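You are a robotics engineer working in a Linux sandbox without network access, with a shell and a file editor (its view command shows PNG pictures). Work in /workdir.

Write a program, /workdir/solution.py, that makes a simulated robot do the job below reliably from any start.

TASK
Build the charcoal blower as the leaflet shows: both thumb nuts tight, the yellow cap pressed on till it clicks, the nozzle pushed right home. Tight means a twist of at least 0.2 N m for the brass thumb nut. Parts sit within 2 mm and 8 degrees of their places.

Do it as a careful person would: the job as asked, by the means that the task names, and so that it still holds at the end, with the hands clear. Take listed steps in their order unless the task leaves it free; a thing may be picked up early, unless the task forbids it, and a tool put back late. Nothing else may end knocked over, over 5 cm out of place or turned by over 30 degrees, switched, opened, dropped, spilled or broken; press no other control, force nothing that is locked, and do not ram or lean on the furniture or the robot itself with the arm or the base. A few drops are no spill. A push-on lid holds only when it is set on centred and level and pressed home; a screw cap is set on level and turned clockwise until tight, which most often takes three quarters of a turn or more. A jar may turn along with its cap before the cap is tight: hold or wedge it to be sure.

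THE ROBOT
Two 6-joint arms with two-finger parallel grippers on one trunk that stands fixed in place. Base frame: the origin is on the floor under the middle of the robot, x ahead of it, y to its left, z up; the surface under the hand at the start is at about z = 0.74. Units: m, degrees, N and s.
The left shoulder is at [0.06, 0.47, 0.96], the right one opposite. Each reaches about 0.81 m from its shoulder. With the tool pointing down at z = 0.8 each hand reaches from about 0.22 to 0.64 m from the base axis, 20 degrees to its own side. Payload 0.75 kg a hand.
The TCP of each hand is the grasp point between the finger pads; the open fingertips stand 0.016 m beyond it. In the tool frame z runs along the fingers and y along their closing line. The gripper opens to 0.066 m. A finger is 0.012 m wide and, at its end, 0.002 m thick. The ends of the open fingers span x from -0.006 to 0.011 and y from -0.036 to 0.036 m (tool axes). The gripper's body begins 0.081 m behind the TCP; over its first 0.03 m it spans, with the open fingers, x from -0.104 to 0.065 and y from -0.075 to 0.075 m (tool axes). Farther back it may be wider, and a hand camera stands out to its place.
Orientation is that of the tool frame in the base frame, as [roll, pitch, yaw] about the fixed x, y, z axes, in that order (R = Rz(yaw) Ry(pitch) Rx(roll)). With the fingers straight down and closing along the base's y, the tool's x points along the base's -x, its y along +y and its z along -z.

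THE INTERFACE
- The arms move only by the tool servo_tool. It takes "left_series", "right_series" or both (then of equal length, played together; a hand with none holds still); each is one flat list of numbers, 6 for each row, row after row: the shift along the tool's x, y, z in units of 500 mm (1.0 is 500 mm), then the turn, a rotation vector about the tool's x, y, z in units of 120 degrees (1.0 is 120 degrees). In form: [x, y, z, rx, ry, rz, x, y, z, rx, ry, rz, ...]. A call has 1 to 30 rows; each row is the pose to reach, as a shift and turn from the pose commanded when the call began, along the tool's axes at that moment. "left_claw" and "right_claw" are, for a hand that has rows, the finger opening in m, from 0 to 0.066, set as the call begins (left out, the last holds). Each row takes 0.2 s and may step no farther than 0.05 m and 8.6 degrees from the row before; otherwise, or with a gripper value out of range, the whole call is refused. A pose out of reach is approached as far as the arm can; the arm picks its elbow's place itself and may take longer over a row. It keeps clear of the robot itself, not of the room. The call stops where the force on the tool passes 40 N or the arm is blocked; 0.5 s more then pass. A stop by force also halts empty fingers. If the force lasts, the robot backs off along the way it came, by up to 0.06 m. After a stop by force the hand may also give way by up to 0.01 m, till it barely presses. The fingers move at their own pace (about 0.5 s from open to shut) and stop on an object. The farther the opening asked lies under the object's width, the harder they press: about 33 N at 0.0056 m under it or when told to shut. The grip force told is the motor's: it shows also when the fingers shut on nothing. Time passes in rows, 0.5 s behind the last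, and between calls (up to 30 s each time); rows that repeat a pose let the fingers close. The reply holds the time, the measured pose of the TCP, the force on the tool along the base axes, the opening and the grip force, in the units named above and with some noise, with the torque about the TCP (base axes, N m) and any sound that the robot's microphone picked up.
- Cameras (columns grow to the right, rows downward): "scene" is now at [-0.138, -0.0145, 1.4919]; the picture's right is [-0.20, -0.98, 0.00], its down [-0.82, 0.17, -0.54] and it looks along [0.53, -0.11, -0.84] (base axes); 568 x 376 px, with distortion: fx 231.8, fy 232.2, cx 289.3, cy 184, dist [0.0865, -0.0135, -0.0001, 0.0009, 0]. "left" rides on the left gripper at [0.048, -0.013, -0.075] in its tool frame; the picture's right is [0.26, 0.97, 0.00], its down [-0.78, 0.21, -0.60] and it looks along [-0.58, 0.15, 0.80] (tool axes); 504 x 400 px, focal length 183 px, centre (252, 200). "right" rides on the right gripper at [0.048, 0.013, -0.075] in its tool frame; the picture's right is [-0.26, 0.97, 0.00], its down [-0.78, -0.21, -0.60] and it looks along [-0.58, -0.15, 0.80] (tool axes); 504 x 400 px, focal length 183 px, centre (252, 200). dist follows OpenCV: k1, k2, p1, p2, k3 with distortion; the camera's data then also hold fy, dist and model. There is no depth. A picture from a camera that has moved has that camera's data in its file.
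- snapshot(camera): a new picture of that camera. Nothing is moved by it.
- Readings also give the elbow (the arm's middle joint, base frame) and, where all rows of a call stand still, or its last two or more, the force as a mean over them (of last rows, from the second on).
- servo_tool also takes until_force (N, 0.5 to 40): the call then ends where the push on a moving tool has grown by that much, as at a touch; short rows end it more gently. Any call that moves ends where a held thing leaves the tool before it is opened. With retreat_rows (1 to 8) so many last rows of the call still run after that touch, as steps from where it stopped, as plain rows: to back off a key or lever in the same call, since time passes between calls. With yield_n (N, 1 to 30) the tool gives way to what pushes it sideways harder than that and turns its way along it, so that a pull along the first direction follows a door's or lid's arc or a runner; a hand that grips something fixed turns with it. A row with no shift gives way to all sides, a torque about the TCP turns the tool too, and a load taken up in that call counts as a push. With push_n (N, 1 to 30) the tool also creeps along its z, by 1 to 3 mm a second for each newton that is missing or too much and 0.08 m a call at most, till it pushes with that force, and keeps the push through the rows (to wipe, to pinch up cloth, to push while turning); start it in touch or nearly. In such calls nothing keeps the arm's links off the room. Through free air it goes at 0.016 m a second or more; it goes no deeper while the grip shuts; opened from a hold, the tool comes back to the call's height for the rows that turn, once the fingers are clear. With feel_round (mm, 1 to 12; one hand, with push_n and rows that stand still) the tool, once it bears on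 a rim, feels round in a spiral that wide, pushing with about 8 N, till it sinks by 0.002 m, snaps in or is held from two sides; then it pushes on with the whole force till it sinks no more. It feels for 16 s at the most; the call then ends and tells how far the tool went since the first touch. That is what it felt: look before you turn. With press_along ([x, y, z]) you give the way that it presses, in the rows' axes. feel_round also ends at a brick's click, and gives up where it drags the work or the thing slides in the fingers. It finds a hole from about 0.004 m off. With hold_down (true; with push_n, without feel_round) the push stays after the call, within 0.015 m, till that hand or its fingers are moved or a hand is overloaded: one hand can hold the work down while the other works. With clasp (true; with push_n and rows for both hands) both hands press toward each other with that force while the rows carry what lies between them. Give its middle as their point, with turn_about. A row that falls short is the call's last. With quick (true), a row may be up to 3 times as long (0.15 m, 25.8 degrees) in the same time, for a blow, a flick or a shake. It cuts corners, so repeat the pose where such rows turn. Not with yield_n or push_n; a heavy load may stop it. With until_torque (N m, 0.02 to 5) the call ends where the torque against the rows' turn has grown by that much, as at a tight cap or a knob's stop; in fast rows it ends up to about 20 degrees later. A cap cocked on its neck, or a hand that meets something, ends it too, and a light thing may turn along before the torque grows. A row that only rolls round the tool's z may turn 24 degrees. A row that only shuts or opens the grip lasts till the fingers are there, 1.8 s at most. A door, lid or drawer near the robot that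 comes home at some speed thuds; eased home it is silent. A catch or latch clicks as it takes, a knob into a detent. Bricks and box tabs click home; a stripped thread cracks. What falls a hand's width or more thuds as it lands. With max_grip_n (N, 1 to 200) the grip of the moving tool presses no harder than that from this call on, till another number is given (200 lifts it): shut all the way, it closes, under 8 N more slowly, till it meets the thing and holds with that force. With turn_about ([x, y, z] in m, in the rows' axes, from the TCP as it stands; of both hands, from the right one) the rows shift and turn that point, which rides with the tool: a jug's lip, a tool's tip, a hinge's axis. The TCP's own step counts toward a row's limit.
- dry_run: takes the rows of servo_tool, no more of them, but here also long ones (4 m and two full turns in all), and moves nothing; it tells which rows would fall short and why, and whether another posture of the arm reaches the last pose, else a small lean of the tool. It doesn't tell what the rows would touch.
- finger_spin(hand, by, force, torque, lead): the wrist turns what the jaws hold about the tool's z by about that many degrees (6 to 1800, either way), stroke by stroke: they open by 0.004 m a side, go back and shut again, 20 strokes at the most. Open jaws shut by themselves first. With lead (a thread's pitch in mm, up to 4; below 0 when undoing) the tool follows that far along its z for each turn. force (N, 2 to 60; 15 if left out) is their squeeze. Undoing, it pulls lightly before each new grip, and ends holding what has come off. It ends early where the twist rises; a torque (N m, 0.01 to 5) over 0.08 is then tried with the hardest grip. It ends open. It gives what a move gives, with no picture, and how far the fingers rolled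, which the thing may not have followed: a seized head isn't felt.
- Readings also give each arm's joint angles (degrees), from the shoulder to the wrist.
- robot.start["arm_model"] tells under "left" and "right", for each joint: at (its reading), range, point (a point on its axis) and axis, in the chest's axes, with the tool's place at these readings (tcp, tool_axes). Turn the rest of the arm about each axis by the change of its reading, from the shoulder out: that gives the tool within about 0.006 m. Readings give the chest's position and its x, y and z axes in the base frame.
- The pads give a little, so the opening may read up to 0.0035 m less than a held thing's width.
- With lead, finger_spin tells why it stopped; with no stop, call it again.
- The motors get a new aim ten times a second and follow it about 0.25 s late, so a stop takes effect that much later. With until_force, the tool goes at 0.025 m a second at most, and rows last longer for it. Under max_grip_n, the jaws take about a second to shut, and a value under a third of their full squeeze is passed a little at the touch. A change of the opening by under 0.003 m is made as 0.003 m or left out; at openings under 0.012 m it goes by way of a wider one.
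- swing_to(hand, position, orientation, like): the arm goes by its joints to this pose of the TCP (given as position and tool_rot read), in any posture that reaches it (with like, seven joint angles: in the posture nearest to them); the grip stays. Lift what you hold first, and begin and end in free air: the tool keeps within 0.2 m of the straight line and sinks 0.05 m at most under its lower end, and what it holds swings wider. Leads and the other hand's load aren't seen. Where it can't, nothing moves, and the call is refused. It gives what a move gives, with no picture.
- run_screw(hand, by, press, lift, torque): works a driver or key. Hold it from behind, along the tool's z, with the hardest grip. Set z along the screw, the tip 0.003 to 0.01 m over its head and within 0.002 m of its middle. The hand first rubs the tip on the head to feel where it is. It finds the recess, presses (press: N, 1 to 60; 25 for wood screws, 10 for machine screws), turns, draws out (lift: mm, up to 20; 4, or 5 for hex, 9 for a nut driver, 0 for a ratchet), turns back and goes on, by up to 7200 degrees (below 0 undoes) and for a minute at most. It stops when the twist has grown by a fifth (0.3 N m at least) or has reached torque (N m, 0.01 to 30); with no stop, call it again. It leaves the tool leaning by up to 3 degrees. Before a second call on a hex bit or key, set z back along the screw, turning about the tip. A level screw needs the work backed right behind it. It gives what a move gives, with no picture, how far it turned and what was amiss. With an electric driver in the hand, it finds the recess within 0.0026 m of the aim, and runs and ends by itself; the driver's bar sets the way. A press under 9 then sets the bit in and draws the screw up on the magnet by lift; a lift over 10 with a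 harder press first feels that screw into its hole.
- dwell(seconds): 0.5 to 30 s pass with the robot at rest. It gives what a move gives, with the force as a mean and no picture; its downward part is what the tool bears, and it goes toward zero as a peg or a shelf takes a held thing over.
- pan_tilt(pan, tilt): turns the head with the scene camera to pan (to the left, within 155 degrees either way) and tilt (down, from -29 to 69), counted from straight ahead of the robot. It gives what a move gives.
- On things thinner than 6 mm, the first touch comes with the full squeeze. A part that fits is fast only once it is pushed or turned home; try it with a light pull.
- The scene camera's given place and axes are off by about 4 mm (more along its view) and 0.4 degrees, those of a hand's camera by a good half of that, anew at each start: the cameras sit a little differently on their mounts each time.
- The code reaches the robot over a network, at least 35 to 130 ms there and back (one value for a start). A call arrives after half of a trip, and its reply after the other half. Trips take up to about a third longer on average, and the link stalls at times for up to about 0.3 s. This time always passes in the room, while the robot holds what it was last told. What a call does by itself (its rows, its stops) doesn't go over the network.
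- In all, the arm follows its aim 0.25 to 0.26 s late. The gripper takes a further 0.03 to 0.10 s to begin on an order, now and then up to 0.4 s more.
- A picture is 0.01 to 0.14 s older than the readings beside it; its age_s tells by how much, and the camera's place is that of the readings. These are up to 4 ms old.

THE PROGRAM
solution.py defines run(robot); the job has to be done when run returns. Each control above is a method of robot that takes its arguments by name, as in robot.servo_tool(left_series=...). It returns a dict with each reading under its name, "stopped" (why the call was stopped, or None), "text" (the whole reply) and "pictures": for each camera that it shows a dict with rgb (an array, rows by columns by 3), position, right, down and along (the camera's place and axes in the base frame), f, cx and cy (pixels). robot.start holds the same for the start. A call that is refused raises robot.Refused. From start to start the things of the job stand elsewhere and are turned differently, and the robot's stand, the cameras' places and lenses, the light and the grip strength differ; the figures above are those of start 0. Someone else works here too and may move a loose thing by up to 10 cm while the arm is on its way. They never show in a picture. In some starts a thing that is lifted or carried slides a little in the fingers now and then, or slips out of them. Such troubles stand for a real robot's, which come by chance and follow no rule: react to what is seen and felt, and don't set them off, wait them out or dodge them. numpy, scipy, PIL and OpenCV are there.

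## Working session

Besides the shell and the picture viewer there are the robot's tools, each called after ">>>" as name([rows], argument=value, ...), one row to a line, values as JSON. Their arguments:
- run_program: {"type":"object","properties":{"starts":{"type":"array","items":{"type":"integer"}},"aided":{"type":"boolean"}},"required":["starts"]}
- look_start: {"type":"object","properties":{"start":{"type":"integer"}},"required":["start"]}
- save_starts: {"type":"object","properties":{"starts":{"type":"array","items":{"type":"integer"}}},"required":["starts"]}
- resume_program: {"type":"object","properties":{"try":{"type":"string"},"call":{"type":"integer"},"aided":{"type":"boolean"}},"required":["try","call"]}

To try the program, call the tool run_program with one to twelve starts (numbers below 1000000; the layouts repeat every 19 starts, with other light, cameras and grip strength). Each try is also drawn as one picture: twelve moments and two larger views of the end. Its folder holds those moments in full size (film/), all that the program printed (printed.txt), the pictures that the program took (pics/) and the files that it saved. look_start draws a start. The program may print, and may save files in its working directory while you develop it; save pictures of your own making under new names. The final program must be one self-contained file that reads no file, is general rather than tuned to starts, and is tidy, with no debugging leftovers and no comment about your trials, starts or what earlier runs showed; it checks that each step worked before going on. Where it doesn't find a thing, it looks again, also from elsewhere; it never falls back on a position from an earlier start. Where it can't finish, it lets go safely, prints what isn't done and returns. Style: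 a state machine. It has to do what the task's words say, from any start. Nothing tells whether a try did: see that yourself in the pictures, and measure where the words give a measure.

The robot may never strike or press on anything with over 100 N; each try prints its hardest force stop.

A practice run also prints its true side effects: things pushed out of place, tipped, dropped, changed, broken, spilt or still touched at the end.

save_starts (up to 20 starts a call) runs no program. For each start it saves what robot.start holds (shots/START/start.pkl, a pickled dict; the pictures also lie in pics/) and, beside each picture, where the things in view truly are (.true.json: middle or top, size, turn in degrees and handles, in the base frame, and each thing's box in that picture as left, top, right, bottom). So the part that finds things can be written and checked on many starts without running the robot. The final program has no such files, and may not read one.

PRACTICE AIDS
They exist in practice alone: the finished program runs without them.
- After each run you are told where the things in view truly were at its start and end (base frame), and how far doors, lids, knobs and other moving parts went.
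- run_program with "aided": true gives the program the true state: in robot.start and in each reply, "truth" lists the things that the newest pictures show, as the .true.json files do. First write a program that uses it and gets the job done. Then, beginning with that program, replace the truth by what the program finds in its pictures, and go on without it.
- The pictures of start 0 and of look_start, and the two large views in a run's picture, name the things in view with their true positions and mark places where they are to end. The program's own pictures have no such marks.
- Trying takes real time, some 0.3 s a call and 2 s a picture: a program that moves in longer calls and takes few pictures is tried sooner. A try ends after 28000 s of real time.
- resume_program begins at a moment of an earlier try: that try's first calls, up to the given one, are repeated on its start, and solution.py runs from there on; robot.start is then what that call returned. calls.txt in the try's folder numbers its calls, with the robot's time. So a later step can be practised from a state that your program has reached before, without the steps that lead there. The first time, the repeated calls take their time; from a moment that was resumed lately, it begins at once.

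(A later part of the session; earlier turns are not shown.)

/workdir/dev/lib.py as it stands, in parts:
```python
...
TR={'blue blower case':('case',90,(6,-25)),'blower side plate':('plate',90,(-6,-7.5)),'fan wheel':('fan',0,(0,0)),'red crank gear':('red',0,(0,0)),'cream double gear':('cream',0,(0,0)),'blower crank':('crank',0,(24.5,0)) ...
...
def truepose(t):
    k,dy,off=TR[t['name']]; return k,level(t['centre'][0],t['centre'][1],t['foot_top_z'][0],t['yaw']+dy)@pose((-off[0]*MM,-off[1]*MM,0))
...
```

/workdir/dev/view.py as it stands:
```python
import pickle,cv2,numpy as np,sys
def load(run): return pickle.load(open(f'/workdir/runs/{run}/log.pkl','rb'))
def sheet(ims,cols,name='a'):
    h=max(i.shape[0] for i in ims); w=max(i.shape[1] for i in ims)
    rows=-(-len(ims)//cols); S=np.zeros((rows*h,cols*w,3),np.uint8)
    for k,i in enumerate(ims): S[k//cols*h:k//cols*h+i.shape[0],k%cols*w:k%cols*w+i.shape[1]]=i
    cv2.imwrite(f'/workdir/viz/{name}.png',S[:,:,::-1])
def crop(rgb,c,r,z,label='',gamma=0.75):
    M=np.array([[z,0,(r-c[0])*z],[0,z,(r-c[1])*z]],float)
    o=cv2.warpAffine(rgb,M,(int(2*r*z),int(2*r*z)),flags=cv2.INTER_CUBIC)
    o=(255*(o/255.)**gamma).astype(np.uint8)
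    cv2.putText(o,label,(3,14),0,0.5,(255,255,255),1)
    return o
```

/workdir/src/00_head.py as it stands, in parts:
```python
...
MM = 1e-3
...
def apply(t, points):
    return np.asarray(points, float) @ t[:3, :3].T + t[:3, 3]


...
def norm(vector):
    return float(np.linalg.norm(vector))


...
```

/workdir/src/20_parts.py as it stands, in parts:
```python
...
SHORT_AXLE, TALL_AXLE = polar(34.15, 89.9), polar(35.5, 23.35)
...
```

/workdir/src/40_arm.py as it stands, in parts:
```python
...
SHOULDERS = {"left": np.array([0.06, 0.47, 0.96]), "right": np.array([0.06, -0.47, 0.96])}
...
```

```bash
cd /workdir/dev && cat > layouts.py <<'E'
from lib import *
import json
LAY=[]
for s in range(19):
    T={}; other={}
    for c in('scene','left','right'):
        for t in json.load(open(f'/workdir/shots/{s}/pics/000_{c}.true.json'))['things']:
            if t['name'] in TR: T[(t['name'],tuple(t['centre']))]=truepose(t)
            else: other[t['name']]=t
    LAY.append((list(T.values()),other))
if __name__=='__main__':
    G={'plate':(*TALL_AXLE,0),'nozzle':(35,0,0)}
    for s,(P,o) in enumerate(LAY):
        cy=[T for k,T in P if k=='case'][0][1,3]; far=[]; mid=[]
        for k,T in P:
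            p=apply(T,np.array(G.get(k,(0,0,0)))*MM); d=min(norm(p[:2]-x[:2]) for x in SHOULDERS.values())
            if d>0.56 and k!='case': far.append(f'{k}({p[0]:.2f},{p[1]:.2f}){d:.2f}')
            if k!='case' and p[0]<0.6 and abs(p[1]-(-0.04+(cy+0.02)*np.clip((p[0]-0.32)/0.26,0,1)))<0.13: mid.append(k)
        print(s,len(P),round(cy,2),*far,'|',*mid)
    for s in(0,2,9,5):
        print({k:(t['centre'],t['size'],t['yaw'],t['tilt']) for k,t in LAY[s][1].items() if 'leaf' in k or 'manual' in k or 'body' in k}, list(LAY[s][1]))
E
python3 layouts.py
```

```text
0 11 -0.02 plate(0.63,0.20)0.63 red(0.59,-0.23)0.59 nozzle(0.68,-0.19)0.68 cap(0.45,-0.02)0.59 | crank nut cap
1 11 0.08 plate(0.61,0.33)0.57 red(0.66,-0.19)0.66 crank(0.49,-0.08)0.58 nozzle(0.62,-0.31)0.59 | cream crank nut
2 11 -0.02 plate(0.74,0.25)0.72 crank(0.59,-0.23)0.58 nut(0.47,-0.09)0.56 | red nut nut
3 11 -0.12 fan(0.46,0.02)0.60 plate(0.70,0.24)0.68 red(0.76,-0.43)0.71 nozzle(0.63,-0.44)0.57 | fan nut nut
4 11 -0.02 bush(0.46,-0.00)0.62 crank(0.63,-0.24)0.62 nut(0.52,0.12)0.57 cap(0.46,-0.06)0.58 | bush nut cap
5 11 0.08 bush(0.57,-0.09)0.63 red(0.64,-0.10)0.69 cap(0.43,-0.01)0.58 | cream crank nut cap
6 11 -0.02 bush(0.61,-0.20)0.61 plate(0.65,0.28)0.62 cream(0.55,-0.19)0.56 nozzle(0.61,-0.33)0.57 | crank nut nut cap
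7 11 0.03 plate(0.72,0.36)0.67 red(0.64,-0.35)0.59 nut(0.53,0.16)0.57 | bush cream cap
8 11 0.13 bush(0.69,-0.23)0.67 plate(0.61,0.35)0.56 cream(0.48,-0.07)0.58 nozzle(0.59,-0.13)0.63 | cream crank nut cap
9 11 0.13 crank(0.57,-0.07)0.65 | bush red cap
10 11 -0.02 crank(0.44,-0.04)0.57 nozzle(0.58,-0.24)0.57 nut(0.45,0.06)0.57 | cream crank nut cap
11 11 0.08 bush(0.45,0.01)0.60 cream(0.56,-0.09)0.63 nozzle(0.62,-0.25)0.60 nut(0.48,0.07)0.57 | bush nut cap
12 11 0.03 plate(0.64,0.36)0.59 crank(0.59,-0.15)0.62 nozzle(0.64,-0.35)0.59 nut(0.46,-0.05)0.58 | bush cream nut
13 11 0.08 nozzle(0.60,-0.12)0.64 | cream cap
14 11 -0.02 crank(0.74,-0.28)0.71 nozzle(0.66,-0.30)0.62 nut(0.41,0.01)0.58 | red nut nut cap
15 11 -0.02 plate(0.64,0.29)0.61 nozzle(0.63,-0.22)0.62 nut(0.53,0.10)0.59 cap(0.45,-0.03)0.59 | red nut cap
16 11 0.08 plate(0.68,0.25)0.66 red(0.43,-0.01)0.59 | bush red crank nut cap
17 11 -0.02 plate(0.59,0.28)0.57 crank(0.61,-0.24)0.60 nut(0.59,0.16)0.62 | cream nut cap
18 11 -0.02 plate(0.67,0.24)0.65 crank(0.41,-0.02)0.57 nut(0.46,-0.08)0.56 | crank nut cap
{} []
{} []
{'blower leaflet': ([0.829, 0.1, 0.873], [0.42, 0.193, 0.265], -90.0, 0)} ['blower leaflet']
{} []
```

```bash
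cd /workdir && ls -la . src dev && wc -l src/*.py solution.py && cp solution.py dev/old/solution_motion.py
```

```text
.:
total 72
drwxr-xr-x  9 agent agent  4096 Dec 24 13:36 .
drwxr-xr-x 22 root  root   4096 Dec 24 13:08 ..
drwxr-xr-x  3 agent agent  4096 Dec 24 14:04 dev
drwxr-xr-x  2 agent agent  4096 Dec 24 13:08 pics
drwxr-xr-x 18 agent agent  4096 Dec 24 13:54 runs
drwxr-xr-x 21 agent agent  4096 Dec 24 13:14 shots
-rw-r--r--  1 agent agent 28835 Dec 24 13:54 solution.py
drwxr-xr-x  2 agent agent  4096 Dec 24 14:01 src
drwxr-xr-x  3 agent agent  4096 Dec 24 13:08 start0
drwxr-xr-x  2 agent agent  4096 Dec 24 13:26 viz

dev:
total 200
drwxr-xr-x 3 agent agent  4096 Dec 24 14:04 .
drwxr-xr-x 9 agent agent  4096 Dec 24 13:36 ..
-rw-r--r-- 1 agent agent  2738 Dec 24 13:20 arm0.py
-rw-r--r-- 1 agent agent  3229 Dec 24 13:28 ba.py
-rw-r--r-- 1 agent agent  1830 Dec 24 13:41 backlash.py
-rw-r--r-- 1 agent agent 44323 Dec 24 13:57 cal_011_start0.pkl
-rw-r--r-- 1 agent agent 44323 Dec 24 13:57 cal_011_start6.pkl
-rw-r--r-- 1 agent agent  2455 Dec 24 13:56 calib.py
-rw-r--r-- 1 agent agent  1926 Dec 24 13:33 cams_cap.pkl
-rw-r--r-- 1 agent agent  1926 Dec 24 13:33 cams_cream.pkl
-rw-r--r-- 1 agent agent  1926 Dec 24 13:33 cams_nozzle.pkl
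-rw-r--r-- 1 agent agent  1926 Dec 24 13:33 cams_nut.pkl
-rw-r--r-- 1 agent agent  1926 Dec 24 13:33 cams_plate.pkl
-rw-r--r-- 1 agent agent  2227 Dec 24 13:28 case_ba.pkl
-rw-r--r-- 1 agent agent  1352 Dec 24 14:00 colours.py
-rw-r--r-- 1 agent agent   924 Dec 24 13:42 fing.py
-rw-r--r-- 1 agent agent  3231 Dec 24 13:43 fing2.py
-rw-r--r-- 1 agent agent  1601 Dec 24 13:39 ident.py
-rw-r--r-- 1 agent agent  1752 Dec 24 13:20 kin.py
-rw-r--r-- 1 agent agent  1097 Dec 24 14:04 layouts.py
-rw-r--r-- 1 agent agent  1915 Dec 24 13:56 lib.py
-rw-r--r-- 1 agent agent  1883 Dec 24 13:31 m_case.py
-rw-r--r-- 1 agent agent  5197 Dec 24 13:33 m_parts.py
-rw-r--r-- 1 agent agent  3476 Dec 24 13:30 mfit.py
drwxr-xr-x 2 agent agent  4096 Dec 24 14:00 old
-rw-r--r-- 1 agent agent   866 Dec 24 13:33 rect.py
-rw-r--r-- 1 agent agent  1856 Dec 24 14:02 replay.py
-rw-r--r-- 1 agent agent  1114 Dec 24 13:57 tmp.py
-rw-r--r-- 1 agent agent   713 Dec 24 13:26 view.py

src:
total 60
drwxr-xr-x 2 agent agent  4096 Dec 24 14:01 .
drwxr-xr-x 9 agent agent  4096 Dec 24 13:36 ..
-rw-r--r-- 1 agent agent  2195 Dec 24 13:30 00_head.py
-rw-r--r-- 1 agent agent  6131 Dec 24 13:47 10_shape.py
-rw-r--r-- 1 agent agent  5077 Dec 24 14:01 20_parts.py
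-rw-r--r-- 1 agent agent  3019 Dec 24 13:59 25_belief.py
-rw-r--r-- 1 agent agent  8145 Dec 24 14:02 30_fit.py
-rw-r--r-- 1 agent agent  4908 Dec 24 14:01 40_arm.py
-rw-r--r-- 1 agent agent 10975 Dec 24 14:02 50_sight.py
   92 src/00_head.py
  128 src/10_shape.py
  111 src/20_parts.py
   80 src/25_belief.py
  146 src/30_fit.py
  104 src/40_arm.py
  200 src/50_sight.py
  639 solution.py
 1500 total
```

```bash
cd /workdir && cat src/00_head.py src/10_shape.py src/20_parts.py
```

```text
import math

import cv2
import numpy as np
from scipy.spatial import ConvexHull
from scipy.spatial.transform import Rotation

MM = 1e-3
UP = np.array([0.0, 0.0, 1.0])


# ---------------------------------------------------------------- poses (4 x 4)

def pose(position=(0, 0, 0), rotation=None):
    result = np.eye(4)
    result[:3, 3] = position
    if rotation is not None:
        result[:3, :3] = rotation
    return result


def turn(axis, degrees):
    """Rotation matrix about 'x', 'y' or 'z'."""
    c, s = math.cos(math.radians(degrees)), math.sin(math.radians(degrees))
    i, j = {"x": (1, 2), "y": (2, 0), "z": (0, 1)}[axis]
    result = np.eye(3)
    result[i, i], result[i, j], result[j, i], result[j, j] = c, -s, s, c
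    return result


def level(x, y, z, yaw=0.0):
    return pose((x, y, z), turn("z", yaw))


def inverse(t):
    return pose(-t[:3, :3].T @ t[:3, 3], t[:3, :3].T)


def apply(t, points):
    return np.asarray(points, float) @ t[:3, :3].T + t[:3, 3]


def shifted(t, offset):
    return pose(t[:3, 3] + offset, t[:3, :3])


def rotvec(rotation):
    return Rotation.from_matrix(rotation).as_rotvec()


def rotation_of(vector):
    return Rotation.from_rotvec(vector).as_matrix()


def twist_between(a, b):
    """Shift and rotation vector that lead from a to b, in a's axes."""
    step = inverse(a) @ b
    return np.concatenate([step[:3, 3], rotvec(step[:3, :3])])


def moved_by(t, twist):
    return t @ pose(twist[:3], rotation_of(twist[3:]))


def yaw_of(t):
    return math.degrees(math.atan2(t[1, 0], t[0, 0]))


def tilt_of(t):
    return math.degrees(math.acos(min(1.0, t[2, 2])))


def heading(vector):
    return math.degrees(math.atan2(vector[1], vector[0]))


def wrap(degrees, period=360.0):
    return (degrees + period / 2) % period - period / 2


def polar(radius, degrees):
    return radius * math.cos(math.radians(degrees)), radius * math.sin(math.radians(degrees))


def norm(vector):
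    return float(np.linalg.norm(vector))


def spread(shift_mm, turn_degrees):
    """Standard deviations of a pose; each argument is one number or three."""
    return np.concatenate([np.ones(3) * shift_mm * MM, np.radians(np.ones(3) * turn_degrees)])


# ---------------------------------------------------------------- shapes

class Shape:
    """A part's edges and the solids that can hide edges. Built in mm, kept in m."""

    STEP = 1.5

    def __init__(self):
        self.points = np.zeros((0, 3))
        self.strokes = np.zeros((0, 3))
        self.posts = []
        self.tubes = []
        self.hulls = []
        self.corners = np.zeros((0, 3))

    def _add(self, points, strokes):
        self.points = np.vstack([self.points, points * MM])
        self.strokes = np.vstack([self.strokes, strokes * MM])
        return self

    def line(self, a, b):
        a, b = np.array(a, float), np.array(b, float)
        count = max(1, round(norm(b - a) / self.STEP))
        share = (np.arange(count)[:, None] + 0.5) / count
        return self._add(a + share * (b - a), np.tile((b - a) / count, (count, 1)))

    def path(self, corners, closed=False):
        for a, b in zip(corners, corners[1:] + corners[:1] if closed else corners[1:]):
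            self.line(a, b)
        return self

    def ring(self, x, y, z, radius):
        count = max(16, round(2 * math.pi * radius / self.STEP))
        angle = np.arange(count) * 2 * math.pi / count
        cos, sin, zero = np.cos(angle), np.sin(angle), np.zeros(count)
        return self._add(np.c_[x + radius * cos, y + radius * sin, z + zero],
                         np.c_[-sin, cos, zero] * 2 * math.pi * radius / count)

    def tube(self, x, y, radius, foot, top, bore=0.0, edges="top foot side bore"):
        """An upright cylinder; edges names those of its edges that show."""
        self.tubes.append(np.array([x, y, radius, foot, top, bore]) * MM)
        rim = [np.add((x, y), polar(radius, a)) for a in range(0, 360, 30)]
        self.corners = np.vstack([self.corners, np.array([(*p, z) for p in rim for z in (foot, top)]) * MM])
        if "top" in edges:
            self.ring(x, y, top, radius)
        if "foot" in edges:
            self.ring(x, y, foot, radius)
        if "side" in edges:
            self.posts.append(np.array([x, y, radius, foot, top]) * MM)
        if "bore" in edges and bore:
            self.ring(x, y, top, bore)
        return self

    def hull(self, corners):
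        """A convex solid without edges of its own."""
        corners = np.array(corners, float) * MM
        self.hulls.append(np.unique(ConvexHull(corners).equations.round(7), axis=0))
        self.corners = np.vstack([self.corners, corners])
        return self

    def loft(self, first, second):
        """A convex solid between two polygons, with all its edges."""
        self.path(first, closed=True).path(second, closed=True)
        for a, b in zip(first, second):
            self.line(a, b)
        return self.hull(first + second)

    def box(self, xs, ys, zs):
        plan = [(xs[0], ys[0]), (xs[1], ys[0]), (xs[1], ys[1]), (xs[0], ys[1])]
        return self.loft([(*p, zs[0]) for p in plan], [(*p, zs[1]) for p in plan])

    def gear(self, teeth, root, tip, foot, top, root_width, tip_width, bore=0.0, phase=0.0, foot_shows=False):
        """A spur gear with a tooth at the angle phase."""
        outline = []
        for k in range(teeth):
            axes = turn("z", phase + 360 * k / teeth)
            for radius, side in ((root, -root_width), (tip, -tip_width), (tip, tip_width), (root, root_width)):
                outline.append(tuple(axes @ (radius, side / 2, top)))
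        self.path(outline, closed=True)
        if foot_shows:
            self.path([(x, y, foot) for x, y, _ in outline], closed=True)
        return self.tube(0, 0, (root + tip) / 2, foot, top, bore, edges="bore")

    def edges(self, eye):
        """All edge points and their strokes, with the outlines that cylinders show to the eye."""
        points, strokes = [self.points], [self.strokes]
        for x, y, radius, foot, top in self.posts:
            distance = math.hypot(eye[0] - x, eye[1] - y)
            count = max(1, round((top - foot) / MM / self.STEP))
            heights = foot + (np.arange(count) + 0.5) * (top - foot) / count
            swing = math.acos(min(1.0, radius / max(distance, 1e-9)))
            for side in (-swing, swing):
                angle = math.atan2(eye[1] - y, eye[0] - x) + side
                foot_point = x + radius * math.cos(angle), y + radius * math.sin(angle)
                points.append(np.c_[np.tile(foot_point, (count, 1)), heights])
                strokes.append(np.tile((0, 0, (top - foot) / count * (swing > 0)), (count, 1)))
        return np.vstack(points), np.vstack(strokes)

    def hides(self, points, eye, swell=-0.15 * MM):
        """Which of the points a solid, grown by swell, hides from the eye."""
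        ray = eye - points
        hidden = np.zeros(len(points), bool)
        flat = np.maximum((ray[:, :2] ** 2).sum(1), 1e-12)
        rise = np.where(np.abs(ray[:, 2]) < 1e-9, 1e-9, ray[:, 2])
        for x, y, radius, foot, top, bore in self.tubes:
            offset = points[:, :2] - (x, y)
            middle = -(offset * ray[:, :2]).sum(1) / flat
            miss = (offset ** 2).sum(1) / flat - middle ** 2
            half = np.sqrt(np.maximum((radius + swell) ** 2 / flat - miss, 0))
            low, high = (foot - swell - points[:, 2]) / rise, (top + swell - points[:, 2]) / rise
            enter = np.maximum(np.maximum(np.minimum(low, high), middle - half), 0)
            leave = np.minimum(np.minimum(np.maximum(low, high), middle + half), 1)
            hit = enter < leave
            if bore:
                half = np.sqrt(np.maximum((bore - swell) ** 2 / flat - miss, 0))
                hit &= (enter < middle - half) | (leave > middle + half)
            hidden |= hit
        for planes in self.hulls:
            height = points @ planes[:, :3].T + planes[:, 3] - swell
            rate = ray @ planes[:, :3].T
            rate = np.where(np.abs(rate) < 1e-12, 1e-12, rate)
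            crossing = -height / rate
            enter = np.where(rate < 0, crossing, 0).max(1).clip(0)
            leave = np.where(rate > 0, crossing, 1).min(1).clip(None, 1)
            hidden |= enter < leave
        return hidden


# ---------------------------------------------------------------- the kit
# Each part's frame has its origin in the middle of its underside, z up. The case's x points
# from its pin to its foot, and its outlet lies along -y.

STUDS = (polar(72, 145.1), polar(72, -59.15))
SHORT_AXLE, TALL_AXLE = polar(34.15, 89.9), polar(35.5, 23.35)


def add_pin(shape, x, y, radius, foot, top):
    shape.tube(x, y, radius, foot, top - 1, edges="side").ring(x, y, top, radius - 0.9)


def case_shape():
    shape = Shape().tube(0, 0, 60, 0, 39.6, bore=55).tube(0, 0, 55, 0, 4.8, edges="top")
    add_pin(shape, 0, 0, 3.5, 4.8, 59.5)
    for x, y in STUDS:
        shape.tube(x, y, 12.95, 0, 39.8).tube(x, y, 2.9, 39.8, 55.9, edges="top side")
    shape.box((78.6, 85.9), (-51.5, 51.5), (0, 38.5))
    neck = [(55.5, -22), (78.6, -22), (78.6, 22), (55.5, 22)]
    outlet = [(-57, -20), (-57, -84.8), (-23.3, -84.8), (-23.3, -52)]
    shape.path([(*p, 32.2) for p in neck]).hull([(*p, z) for p in neck for z in (0, 32.2)])
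    shape.path([(*p, 0) for p in outlet]).path([(*p, 39) for p in outlet])
    for p in outlet[1:3]:
        shape.line((*p, 0), (*p, 39))
    shape.hull([(*p, z) for p in outlet for z in (0, 39)])
    return shape.box((-55.1, -25), (-110.1, -84.8), (4.5, 34.5))


def plate_shape():
    shape = Shape().tube(0, 0, 60, 0, 3, bore=17, edges="top bore")
    for x, y in STUDS:
        shape.tube(x, y, 12.8, 0, 3.4, bore=3.3, edges="top bore")
    for (x, y), collar, top in ((SHORT_AXLE, 6, 27.7), (TALL_AXLE, 18.1, 49.6)):
        shape.tube(x, y, 7, 3, collar, edges="top side")
        add_pin(shape, x, y, 3.95, collar, top)
    return shape


def fan_shape():
    shape = Shape().tube(0, 0, 50, 0, 3).tube(0, 0, 8.1, 3, 30, edges="side")
    for k in range(10):
        plan = [turn("z", 36 * k)[:2, :2] @ p for p in ((10.5, -0.93), (49.7, -0.93), (49.7, 0.93), (10.5, 0.93))]
        shape.loft([(*p, 3) for p in plan], [(*p, 22.3) for p in plan])
    return shape.gear(10, 7.6, 11.8, 30, 42.4, 3.4, 1.55, bore=3.6)


def cream_shape():
    shape = Shape().gear(24, 21.7, 25.85, 0, 8.8, 3.47, 1.49, phase=7.5, foot_shows=True)
    return shape.gear(10, 7.6, 11.75, 8.8, 20.8, 3.4, 1.5, bore=4.03, phase=22.3)


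def red_shape():
    shape = Shape().gear(28, 25.8, 30, 0, 8.7, 3.47, 1.37, phase=0.4, foot_shows=True)
    return shape.box((-8.1, 8.1), (-8.1, 8.1), (8.7, 20.8)).ring(0, 0, 20.8, 4.04)


def crank_shape():
    shape = Shape().tube(0, 0, 15.9, 0, 8.9, bore=8.3, edges="top foot side")
    shape.path([(-8.3, -8.3, 8.9), (8.3, -8.3, 8.9), (8.3, 8.3, 8.9), (-8.3, 8.3, 8.9)], closed=True)
    shape.box((12, 55.2), (-7.9, 7.9), (0, 4.75)).tube(55.2, 0, 7.9, 0, 4.75, edges="foot")
    return shape.tube(55.2, 0, 9, 8, 38, edges="side").tube(55.2, 0, 6.5, 38, 42.5, edges="top")


def nozzle_shape():
    socket, waist, mouth = ([(x, -w, low), (x, w, low), (x, w, high), (x, -w, high)] for x, w, low, high in
                            ((0, 17.5, 0, 35.2), (51.8, 17.5, 0, 35.2), (88, 22.2, 11.7, 25.5)))
    return Shape().loft(socket, waist).loft(waist, mouth)


def nut_shape():
    return Shape().tube(0, 0, 12.7, 5.7, 15, bore=3.3).tube(0, 0, 7, 0, 5.7, edges="")


def cap_shape():
    return Shape().tube(0, 0, 11.1, 0, 12.8).tube(0, 0, 9, 12.8, 15, edges="")


def bush_shape():
    return Shape().tube(0, 0, 8, 0, 9.3, bore=3.73)


def add_finger(shape, side, gap):
    """One finger in tool axes; side is +1 or -1."""
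    def mirrored(*points):
        return [(x, side * (y + gap / 2), z) for x, y, z in points]

    heel, toe, back = (-0.33, -0.18, 14.6), (8.96, -0.18, 14.6), (-24.74, 6.67, -52)
    brow, crest = (8.96, 3.4, 14.6), (16.08, 18.07, -20)
    shape.path(mirrored(back, heel, toe)).path(mirrored(brow, crest))
    shape.path(mirrored((8.23, 4.2, -28), (11.53, 5.95, -45)))
    shape.hull(mirrored(heel, toe, back, brow, crest, (20, 27, -41), (17, 5.5, -41), (-26, 7.5, -60), (-26, 30, -60)))
    knuckle = [(17, -41), (25, -49), (27.5, -55), (25, -62), (25, -90), (-20, -90), (-20, -60)]
    return shape.hull(mirrored(*[(x, y, z) for x, z in knuckle for y in (6, 32)]))


def fingers_shape(gap):
    return add_finger(add_finger(Shape(), 1, gap / MM), -1, gap / MM)


# Colours as log(red / green) and log(blue / green), counted from those of the table's wood.
TINTS = {"wood": (0, 0), "grey": (-0.13, 0.23), "blue": (-0.5, 0.65), "red": (0.62, 0.2),
         "yellow": (0.08, -0.58), "bronze": (0.27, -0.2)}

# Name, shape, its colours (the main one first), and the turn after which it looks the same.
KIT = (("case", case_shape, ("blue",), 360), ("plate", plate_shape, ("grey",), 360),
       ("fan", fan_shape, ("grey", "yellow"), 36), ("nozzle", nozzle_shape, ("grey",), 360),
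       ("crank", crank_shape, ("grey", "bronze", "red"), 360), ("red gear", red_shape, ("red",), 90),
       ("cream gear", cream_shape, ("grey",), 180), ("nut", nut_shape, ("yellow", "bronze"), 0),
       ("other nut", nut_shape, ("yellow", "bronze"), 0), ("cap", cap_shape, ("yellow",), 0),
       ("bush", bush_shape, ("bronze", "red"), 0))
```

```bash
cd /workdir && cat src/25_belief.py src/30_fit.py src/40_arm.py
```

```text
# ---------------------------------------------------------------- what is known of where things are

def carry_twist(t):
    """Matrix that expresses a twist of the frame t as one of the frame that t is given in."""
    rotation, result = t[:3, :3], np.zeros((6, 6))
    result[:3, :3] = result[3:, 3:] = rotation
    result[:3, 3:] = np.cross(t[:3, 3], rotation.T).T
    return result


class Node:
    """Something with an uncertain pose, given in its parent's frame (or the room's)."""

    def __init__(self, local=np.eye(4), parent=None):
        self.local, self.parent = local, parent

    @property
    def world(self):
        return self.local if self.parent is None else self.parent.world @ self.local

    def chain(self):
        return [self] + (self.parent.chain() if self.parent else [])

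    def rates(self):
        return np.eye(6)

    def nudge(self, step):
        self.local = moved_by(self.local, step)


class Belief:
    """A Kalman filter over the poses of all nodes."""

    def __init__(self):
        self.slots = {}
        self.cov = np.zeros((0, 0))

    def reset(self, node, sigma):
        """Forget how well the node's pose is known, and start again from these deviations."""
        if node not in self.slots:
            self.slots[node] = slice(len(self.cov), len(self.cov) + len(sigma))
            self.cov = np.pad(self.cov, (0, len(sigma)))
        self.loosen(node, sigma, keep=0.0)
        return node

    def loosen(self, node, sigma, keep=1.0):
        slot = self.slots[node]
        self.cov[slot] *= keep
        self.cov[:, slot] *= keep
        self.cov[slot, slot] += np.diag(sigma ** 2)

    def rates(self, node, base):
        """How the node's pose in the frame of base (or the room) twists with the state."""
        rows, into = np.zeros((6, len(self.cov))), inverse(node.world)
        for sign, links in ((1, node.chain()), (-1, base.chain() if base else [])):
            for link in links:
                if link in self.slots:
                    rows[:, self.slots[link]] += sign * carry_twist(into @ link.world) @ link.rates()
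        return rows

    def doubt(self, node, base):
        rows = self.rates(node, base)
        return rows @ self.cov @ rows.T

    def attach(self, node, parent):
        """Let the node move with another parent from now on."""
        change = np.eye(len(self.cov))
        change[self.slots[node]] = self.rates(node, parent)
        self.cov = change @ self.cov @ change.T
        node.local = node.world if parent is None else inverse(parent.world) @ node.world
        node.parent = parent

    def update(self, node, base, step, before, after):
        """Take in a fit that twisted the node's pose by step and shrank its covariance."""
        gain = self.cov @ self.rates(node, base).T @ np.linalg.inv(before)
        self.cov = self.cov - gain @ (before - after) @ gain.T
        self.cov = (self.cov + self.cov.T) / 2
        for link, slot in self.slots.items():
            link.nudge(gain[slot] @ step)

# ---------------------------------------------------------------- fitting shapes to pictures

class View:
    """A picture of a hand's camera. Poses and points here are in the camera's frame."""

    def __init__(self, picture):
        self.rgb = np.asarray(picture["rgb"])
        self.focal = float(picture["f"])
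        self.centre = np.array([picture["cx"], picture["cy"]]) - 0.5
        self.size = np.array(self.rgb.shape[1::-1])
        self.tones = cv2.GaussianBlur(255 * (self.rgb.astype(np.float32) / 255) ** 0.8, (0, 0), 0.6)
        logs = np.log(cv2.GaussianBlur(self.rgb.astype(np.float32), (0, 0), 0.8) + 6)
        self.colours = np.dstack([logs[..., 0] - logs[..., 1], logs[..., 2] - logs[..., 1], logs[..., 1]])
        self.maps = {}

    def project(self, points):
        return self.centre + self.focal * points[..., :2] / np.maximum(points[..., 2:], 1e-3)

    def rays(self, pixels):
        flat = (np.asarray(pixels, float) - self.centre) / self.focal
        return np.concatenate([flat, np.ones(flat.shape[:-1] + (1,))], -1)

    def sample(self, pixels):
        pixels = pixels.astype(np.float32)
        return cv2.remap(self.tones, pixels[..., 0], pixels[..., 1], cv2.INTER_CUBIC, borderMode=cv2.BORDER_REPLICATE)

    def edge_maps(self, blur):
        """For eight directions, how strong an edge across that direction each pixel has near it."""
        if not self.maps:
            dx, dy = (cv2.Sobel(self.tones, cv2.CV_32F, *order, scale=1 / 8) for order in ((1, 0), (0, 1)))
            across = [np.linalg.norm(cv2.addWeighted(dx, cos, dy, sin, 0), axis=2)
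                      for cos, sin in (polar(1, 22.5 * k) for k in range(8))]
            clear = [np.maximum(across[k] - 1.5 * across[k - 4], 0) ** 2 for k in range(8)]
            self.maps[0] = [c / (c + 8.0 ** 2) for c in clear]
        if blur not in self.maps:
            self.maps[blur] = [cv2.GaussianBlur(m, (0, 0), blur) for m in self.maps[0]]
        return self.maps[blur]


def unhidden(points, screens):
    """Which points lie behind none of the screens: (shape, pose, margin)."""
    free = np.ones(len(points), bool)
    for shape, place, margin in screens:
        into = inverse(place)
        free[free] = ~shape.hides(apply(into, points[free]), into[:3, 3], margin)
    return free


class Outline:
    """The edge points that a shape at some pose shows in a view."""

    def __init__(self, view, shape, place, screens):
        self.view = view
        points, strokes = shape.edges(inverse(place)[:3, 3])
        ends = [view.project(apply(place, points + s * strokes)) for s in (-0.5, 0.5)]
        along, pixels = ends[1] - ends[0], (ends[0] + ends[1]) / 2
        length = np.linalg.norm(along, axis=1)
        keep = (pixels > 3).all(1) & (pixels < view.size - 4).all(1) & (length > 0.2)
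        keep[keep] = unhidden(apply(place, points[keep]), [(shape, place, -0.15 * MM)] + screens)
        self.points, self.pixels, self.length = points[keep], pixels[keep], np.minimum(length[keep], 4.0)
        self.along = along[keep] / length[keep, None]
        self.normal = self.along[:, ::-1] * (1, -1)
        self.extent = float(self.length.sum())

    def search(self, reach):
        """Find the picture's edge across each point, within reach pixels."""
        if not len(self.pixels):
            self.found, self.weight, self.offset, self.contrast = self.pixels, self.length, self.length, self.length
            return self
        steps = np.arange(-math.ceil(reach + 1.5), math.ceil(reach + 1.5) + 0.1, 0.5)
        line = self.pixels[:, None] + steps[:, None] * self.normal[:, None]
        sides = [self.view.sample(line + s * self.along[:, None]) for s in (-1.0, 0.0, 1.0)]
        profile = sum(sides) / 3
        across = np.linalg.norm(profile[:, 2:] - profile[:, :-2], axis=2)
        lengthwise = np.linalg.norm(sides[2] - sides[0], axis=2)[:, 2:-2] / 2
        before, here, after = across[:, :-2], across[:, 1:-1], across[:, 2:]
        strength = np.maximum(here - 0.7 * lengthwise, 0)
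        merit = np.sqrt(strength) * np.exp(-0.5 * (steps[2:-2] / (0.7 * reach)) ** 2)
        merit *= (here >= before) & (here > after) & (np.abs(steps[2:-2]) <= reach)
        pick = np.arange(len(merit)), merit.argmax(1)
        bend = np.minimum(before[pick] - 2 * here[pick] + after[pick], -1e-6)
        self.offset = steps[2:-2][pick[1]] + np.clip(0.25 * (before[pick] - after[pick]) / bend, -0.5, 0.5)
        self.contrast = strength[pick] * (merit[pick] > 0)
        self.found = self.pixels + self.offset[:, None] * self.normal
        self.weight = self.length / 3 * self.contrast ** 2 / (self.contrast ** 2 + 12.0 ** 2)
        return self

    def misses(self, place):
        """How far the points lie from their edges at this pose, and how that changes with its twist."""
        seen = apply(place, self.points)
        slope = np.c_[self.normal, -(self.normal * seen[:, :2]).sum(1) / seen[:, 2]]
        slope = (slope * self.view.focal / seen[:, 2:]) @ place[:3, :3]
        return ((self.view.project(seen) - self.found) * self.normal).sum(1), np.c_[slope, np.cross(self.points, slope)]

    def support(self):
        """The share of the outline that lies on an edge of the picture."""
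        agree = np.exp(-0.5 * (self.offset / 0.7) ** 2) * np.clip(self.contrast / 10, 0, 1)
        return float(agree @ self.length / (self.extent + 10))

    def best_shift(self, blur, reach):
        """The shift in the picture that lays the outline best on edges, with its score."""
        width, maps = 2 * reach + 1, self.view.edge_maps(blur)
        some = slice(None, None, 1 + len(self.pixels) // 300)
        normal, length = self.normal[some], self.length[some]
        spots = np.round(self.pixels[some]).astype(int)[:, :, None] + np.arange(-reach, reach + 1)
        columns, rows = spots[:, 0].clip(0, self.view.size[0] - 1), spots[:, 1].clip(0, self.view.size[1] - 1)
        bins = np.round(np.degrees(np.arctan2(normal[:, 1], normal[:, 0])) / 22.5).astype(int) % 8
        total = np.zeros((width, width))
        for k, strength in enumerate(maps):
            these = bins == k
            total += np.tensordot(length[these], strength[rows[these, :, None], columns[these, None, :]], 1)
        row, column = np.unravel_index(total.argmax(), total.shape)
        return total.max() / (length.sum() + 10), np.array([column, row], float) - reach


class Match:
    """A shape's pose, fitted to a view's edges from a first guess, and drawn toward what was expected."""

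    def __init__(self, view, shape, screens, guess, expected, doubt, reaches):
        self.place, self.prior, stiffness = guess, doubt, np.linalg.inv(doubt)
        for reach in reaches:
            outline = Outline(view, shape, self.place, screens).search(reach)
            for width in (0.8, 0.5, 0.3):
                misses, rows = outline.misses(self.place)
                weight = outline.weight / (1 + (misses / (width * reach)) ** 2) ** 2 / (0.5 * reach) ** 2
                self.doubt = np.linalg.inv(stiffness + rows.T @ (rows * weight[:, None]))
                pull = stiffness @ twist_between(self.place, expected) - rows.T @ (misses * weight)
                self.place = moved_by(self.place, self.doubt @ pull)
        self.outline = Outline(view, shape, self.place, screens).search(1.5)
        self.support = self.outline.support()
        self.step = twist_between(expected, self.place)
        self.surprise = math.sqrt(self.step @ stiffness @ self.step)


def silhouette(view, shape, place, screens):
    """A mask of the pixels where the shape shows."""
    corners = view.project(apply(place, shape.corners))
    low, high = (np.clip(p, 0, view.size - 1).astype(int) for p in (corners.min(0), corners.max(0) + 1))
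    pixels = np.mgrid[low[0]:high[0], low[1]:high[1]].reshape(2, -1).T
    rays, depth = view.rays(pixels), apply(place, shape.corners)[:, 2]
    keep = ~unhidden(rays * depth.max(), [(shape, place, 0.0)])
    keep[keep] = unhidden(rays[keep] * depth.min(), screens)
    mask = np.zeros(view.rgb.shape[:2], np.uint8)
    mask[pixels[keep, 1], pixels[keep, 0]] = 1
    return mask

# ---------------------------------------------------------------- the arms

SHOULDERS = {"left": np.array([0.06, 0.47, 0.96]), "right": np.array([0.06, -0.47, 0.96])}
UPPER_ARM, FOREARM, HAND = np.array([0.06, 0.0, 0.3]), 0.3, 0.2
WRIST_TO_TOOL = turn("y", 90)
JOINT_RANGE = np.array([(-170, 170), (-100, 68), (17, 170), (-150, 150), (8, 123), (-170, 170)])
OPEN = 0.066


def pose_at(side, q):
    """The tool's pose for waist, shoulder, elbow, forearm roll, wrist pitch and wrist roll."""
    upper = turn("z", q[0]) @ turn("y", q[1])
    fore = upper @ turn("y", q[2] - 90)
    rotation = fore @ turn("x", q[3]) @ turn("y", q[4]) @ turn("x", q[5]) @ WRIST_TO_TOOL
    return pose(SHOULDERS[side] + upper @ UPPER_ARM + FOREARM * fore[:, 0] + HAND * rotation[:, 2], rotation)


def joints_at(side, tool):
    """The joint angles for a pose; one that is too far gives the stretched arm."""
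    wrist = tool[:3, 3] - HAND * tool[:3, 2] - SHOULDERS[side]
    upper, span = norm(UPPER_ARM), min(norm(wrist), norm(UPPER_ARM) + FOREARM)
    crook = math.degrees(math.atan2(UPPER_ARM[0], UPPER_ARM[2]))
    bend, lift = (math.degrees(math.acos(np.clip(c, -1, 1))) for c in (
        (span ** 2 - upper ** 2 - FOREARM ** 2) / (2 * upper * FOREARM),
        (span ** 2 + upper ** 2 - FOREARM ** 2) / (2 * upper * span)))
    waist, elbow = heading(wrist), bend + crook
    shoulder = math.degrees(math.atan2(norm(wrist[:2]), wrist[2])) - lift - crook
    own = (turn("z", waist) @ turn("y", shoulder + elbow - 90)).T @ tool[:3, :3]
    roll, pitch = heading((-own[2, 2], own[1, 2])), math.degrees(math.acos(np.clip(own[0, 2], -1, 1)))
    closing = (turn("x", roll) @ turn("y", pitch)).T @ own[:, 1]
    return np.array([waist, shoulder, elbow, roll, pitch, heading(closing[1:])])


def joint_rates(side, q):
    """The tool's twist for one degree of each joint, as columns."""
    here = pose_at(side, q)
    return np.array([twist_between(here, pose_at(side, q + 0.01 * step)) for step in np.eye(6)]).T * 100


def pointing_down(bearing, lean=0.0, spin=0.0):
    """Tool axes with the fingers down, leaning out along the bearing, and spun about themselves."""
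    return turn("z", bearing) @ turn("y", 180 - lean) @ turn("z", spin)


class Linkage(Node):
    """The tool's pose by the motors' readings, with the joints' zeros and the shoulder's place unknown."""

    SIGMA = np.array([1.2, 0.7, 0.7, 3.5, 2.5, 3.5, 5 * MM, 5 * MM, 3 * MM])

    def __init__(self, side):
        super().__init__()
        self.side, self.errors, self.q = side, np.zeros(9), np.zeros(6)

    def nudge(self, step):
        self.errors = self.errors + step
        self.local = self.pose_at(self.q)

    def rates(self):
        return np.c_[joint_rates(self.side, self.q + self.errors[:6]), np.r_[self.local[:3, :3].T, np.zeros((3, 3))]]

    def pose_at(self, q):
        return shifted(pose_at(self.side, q + self.errors[:6]), self.errors[6:])

    def joints_at(self, tool):
        return joints_at(self.side, shifted(tool, -self.errors[6:])) - self.errors[:6]


class Arm:
    """One arm. It learns how far each joint trails its command, and where the tool truly is."""

    UNMODELLED = spread(1.2, 0.3)

    def __init__(self, robot, side, belief):
        self.robot, self.side, self.belief = robot, side, belief
        self.shoulder = SHOULDERS[side]
        self.sag = np.array([0.0, 1.1, 0.35, 0.0, 0.15, 0.0])
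        self.slack = np.array([0.27, 0.6, 0.3, 0.08, 0.05, 0.15])
        self.linkage = belief.reset(Linkage(side), Linkage.SIGMA)
        self.tool = belief.reset(Node(parent=self.linkage), self.UNMODELLED)
        self.take(robot.start)
        self.command = pose_at(side, self.q)
        picture = robot.start["pictures"][side]
        axes = Rotation.from_matrix(np.array([picture[k] for k in ("right", "down", "along")]).T).as_matrix()
        mount = inverse(self.command) @ pose(picture["position"], axes)
        self.camera = belief.reset(Node(mount, self.tool), spread(2.2, 0.2))

    @property
    def q(self):
        return self.linkage.q

    def take(self, reply):
        """Note a reply's readings. What was seen of the tool's true pose fades as the arm moves."""
        self.reply, self.gap = reply, reply[self.side + "_finger_gap"]
        self.force = np.array(reply[self.side + "_ft_force"])
        axes = Rotation.from_euler("xyz", reply[self.side + "_tool_rot"], degrees=True).as_matrix()
        q = joints_at(self.side, pose(reply[self.side + "_position"], axes))
        keep = math.exp(-norm(q - self.q) / 80)
        self.linkage.q, self.linkage.local = q, self.linkage.pose_at(q)
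        self.tool.local = moved_by(np.eye(4), keep * twist_between(np.eye(4), self.tool.local))
        self.belief.loosen(self.tool, self.UNMODELLED * math.sqrt(1 - keep ** 2), keep)

    def joints_for(self, target):
        return self.linkage.joints_at(target @ inverse(self.tool.local))
```

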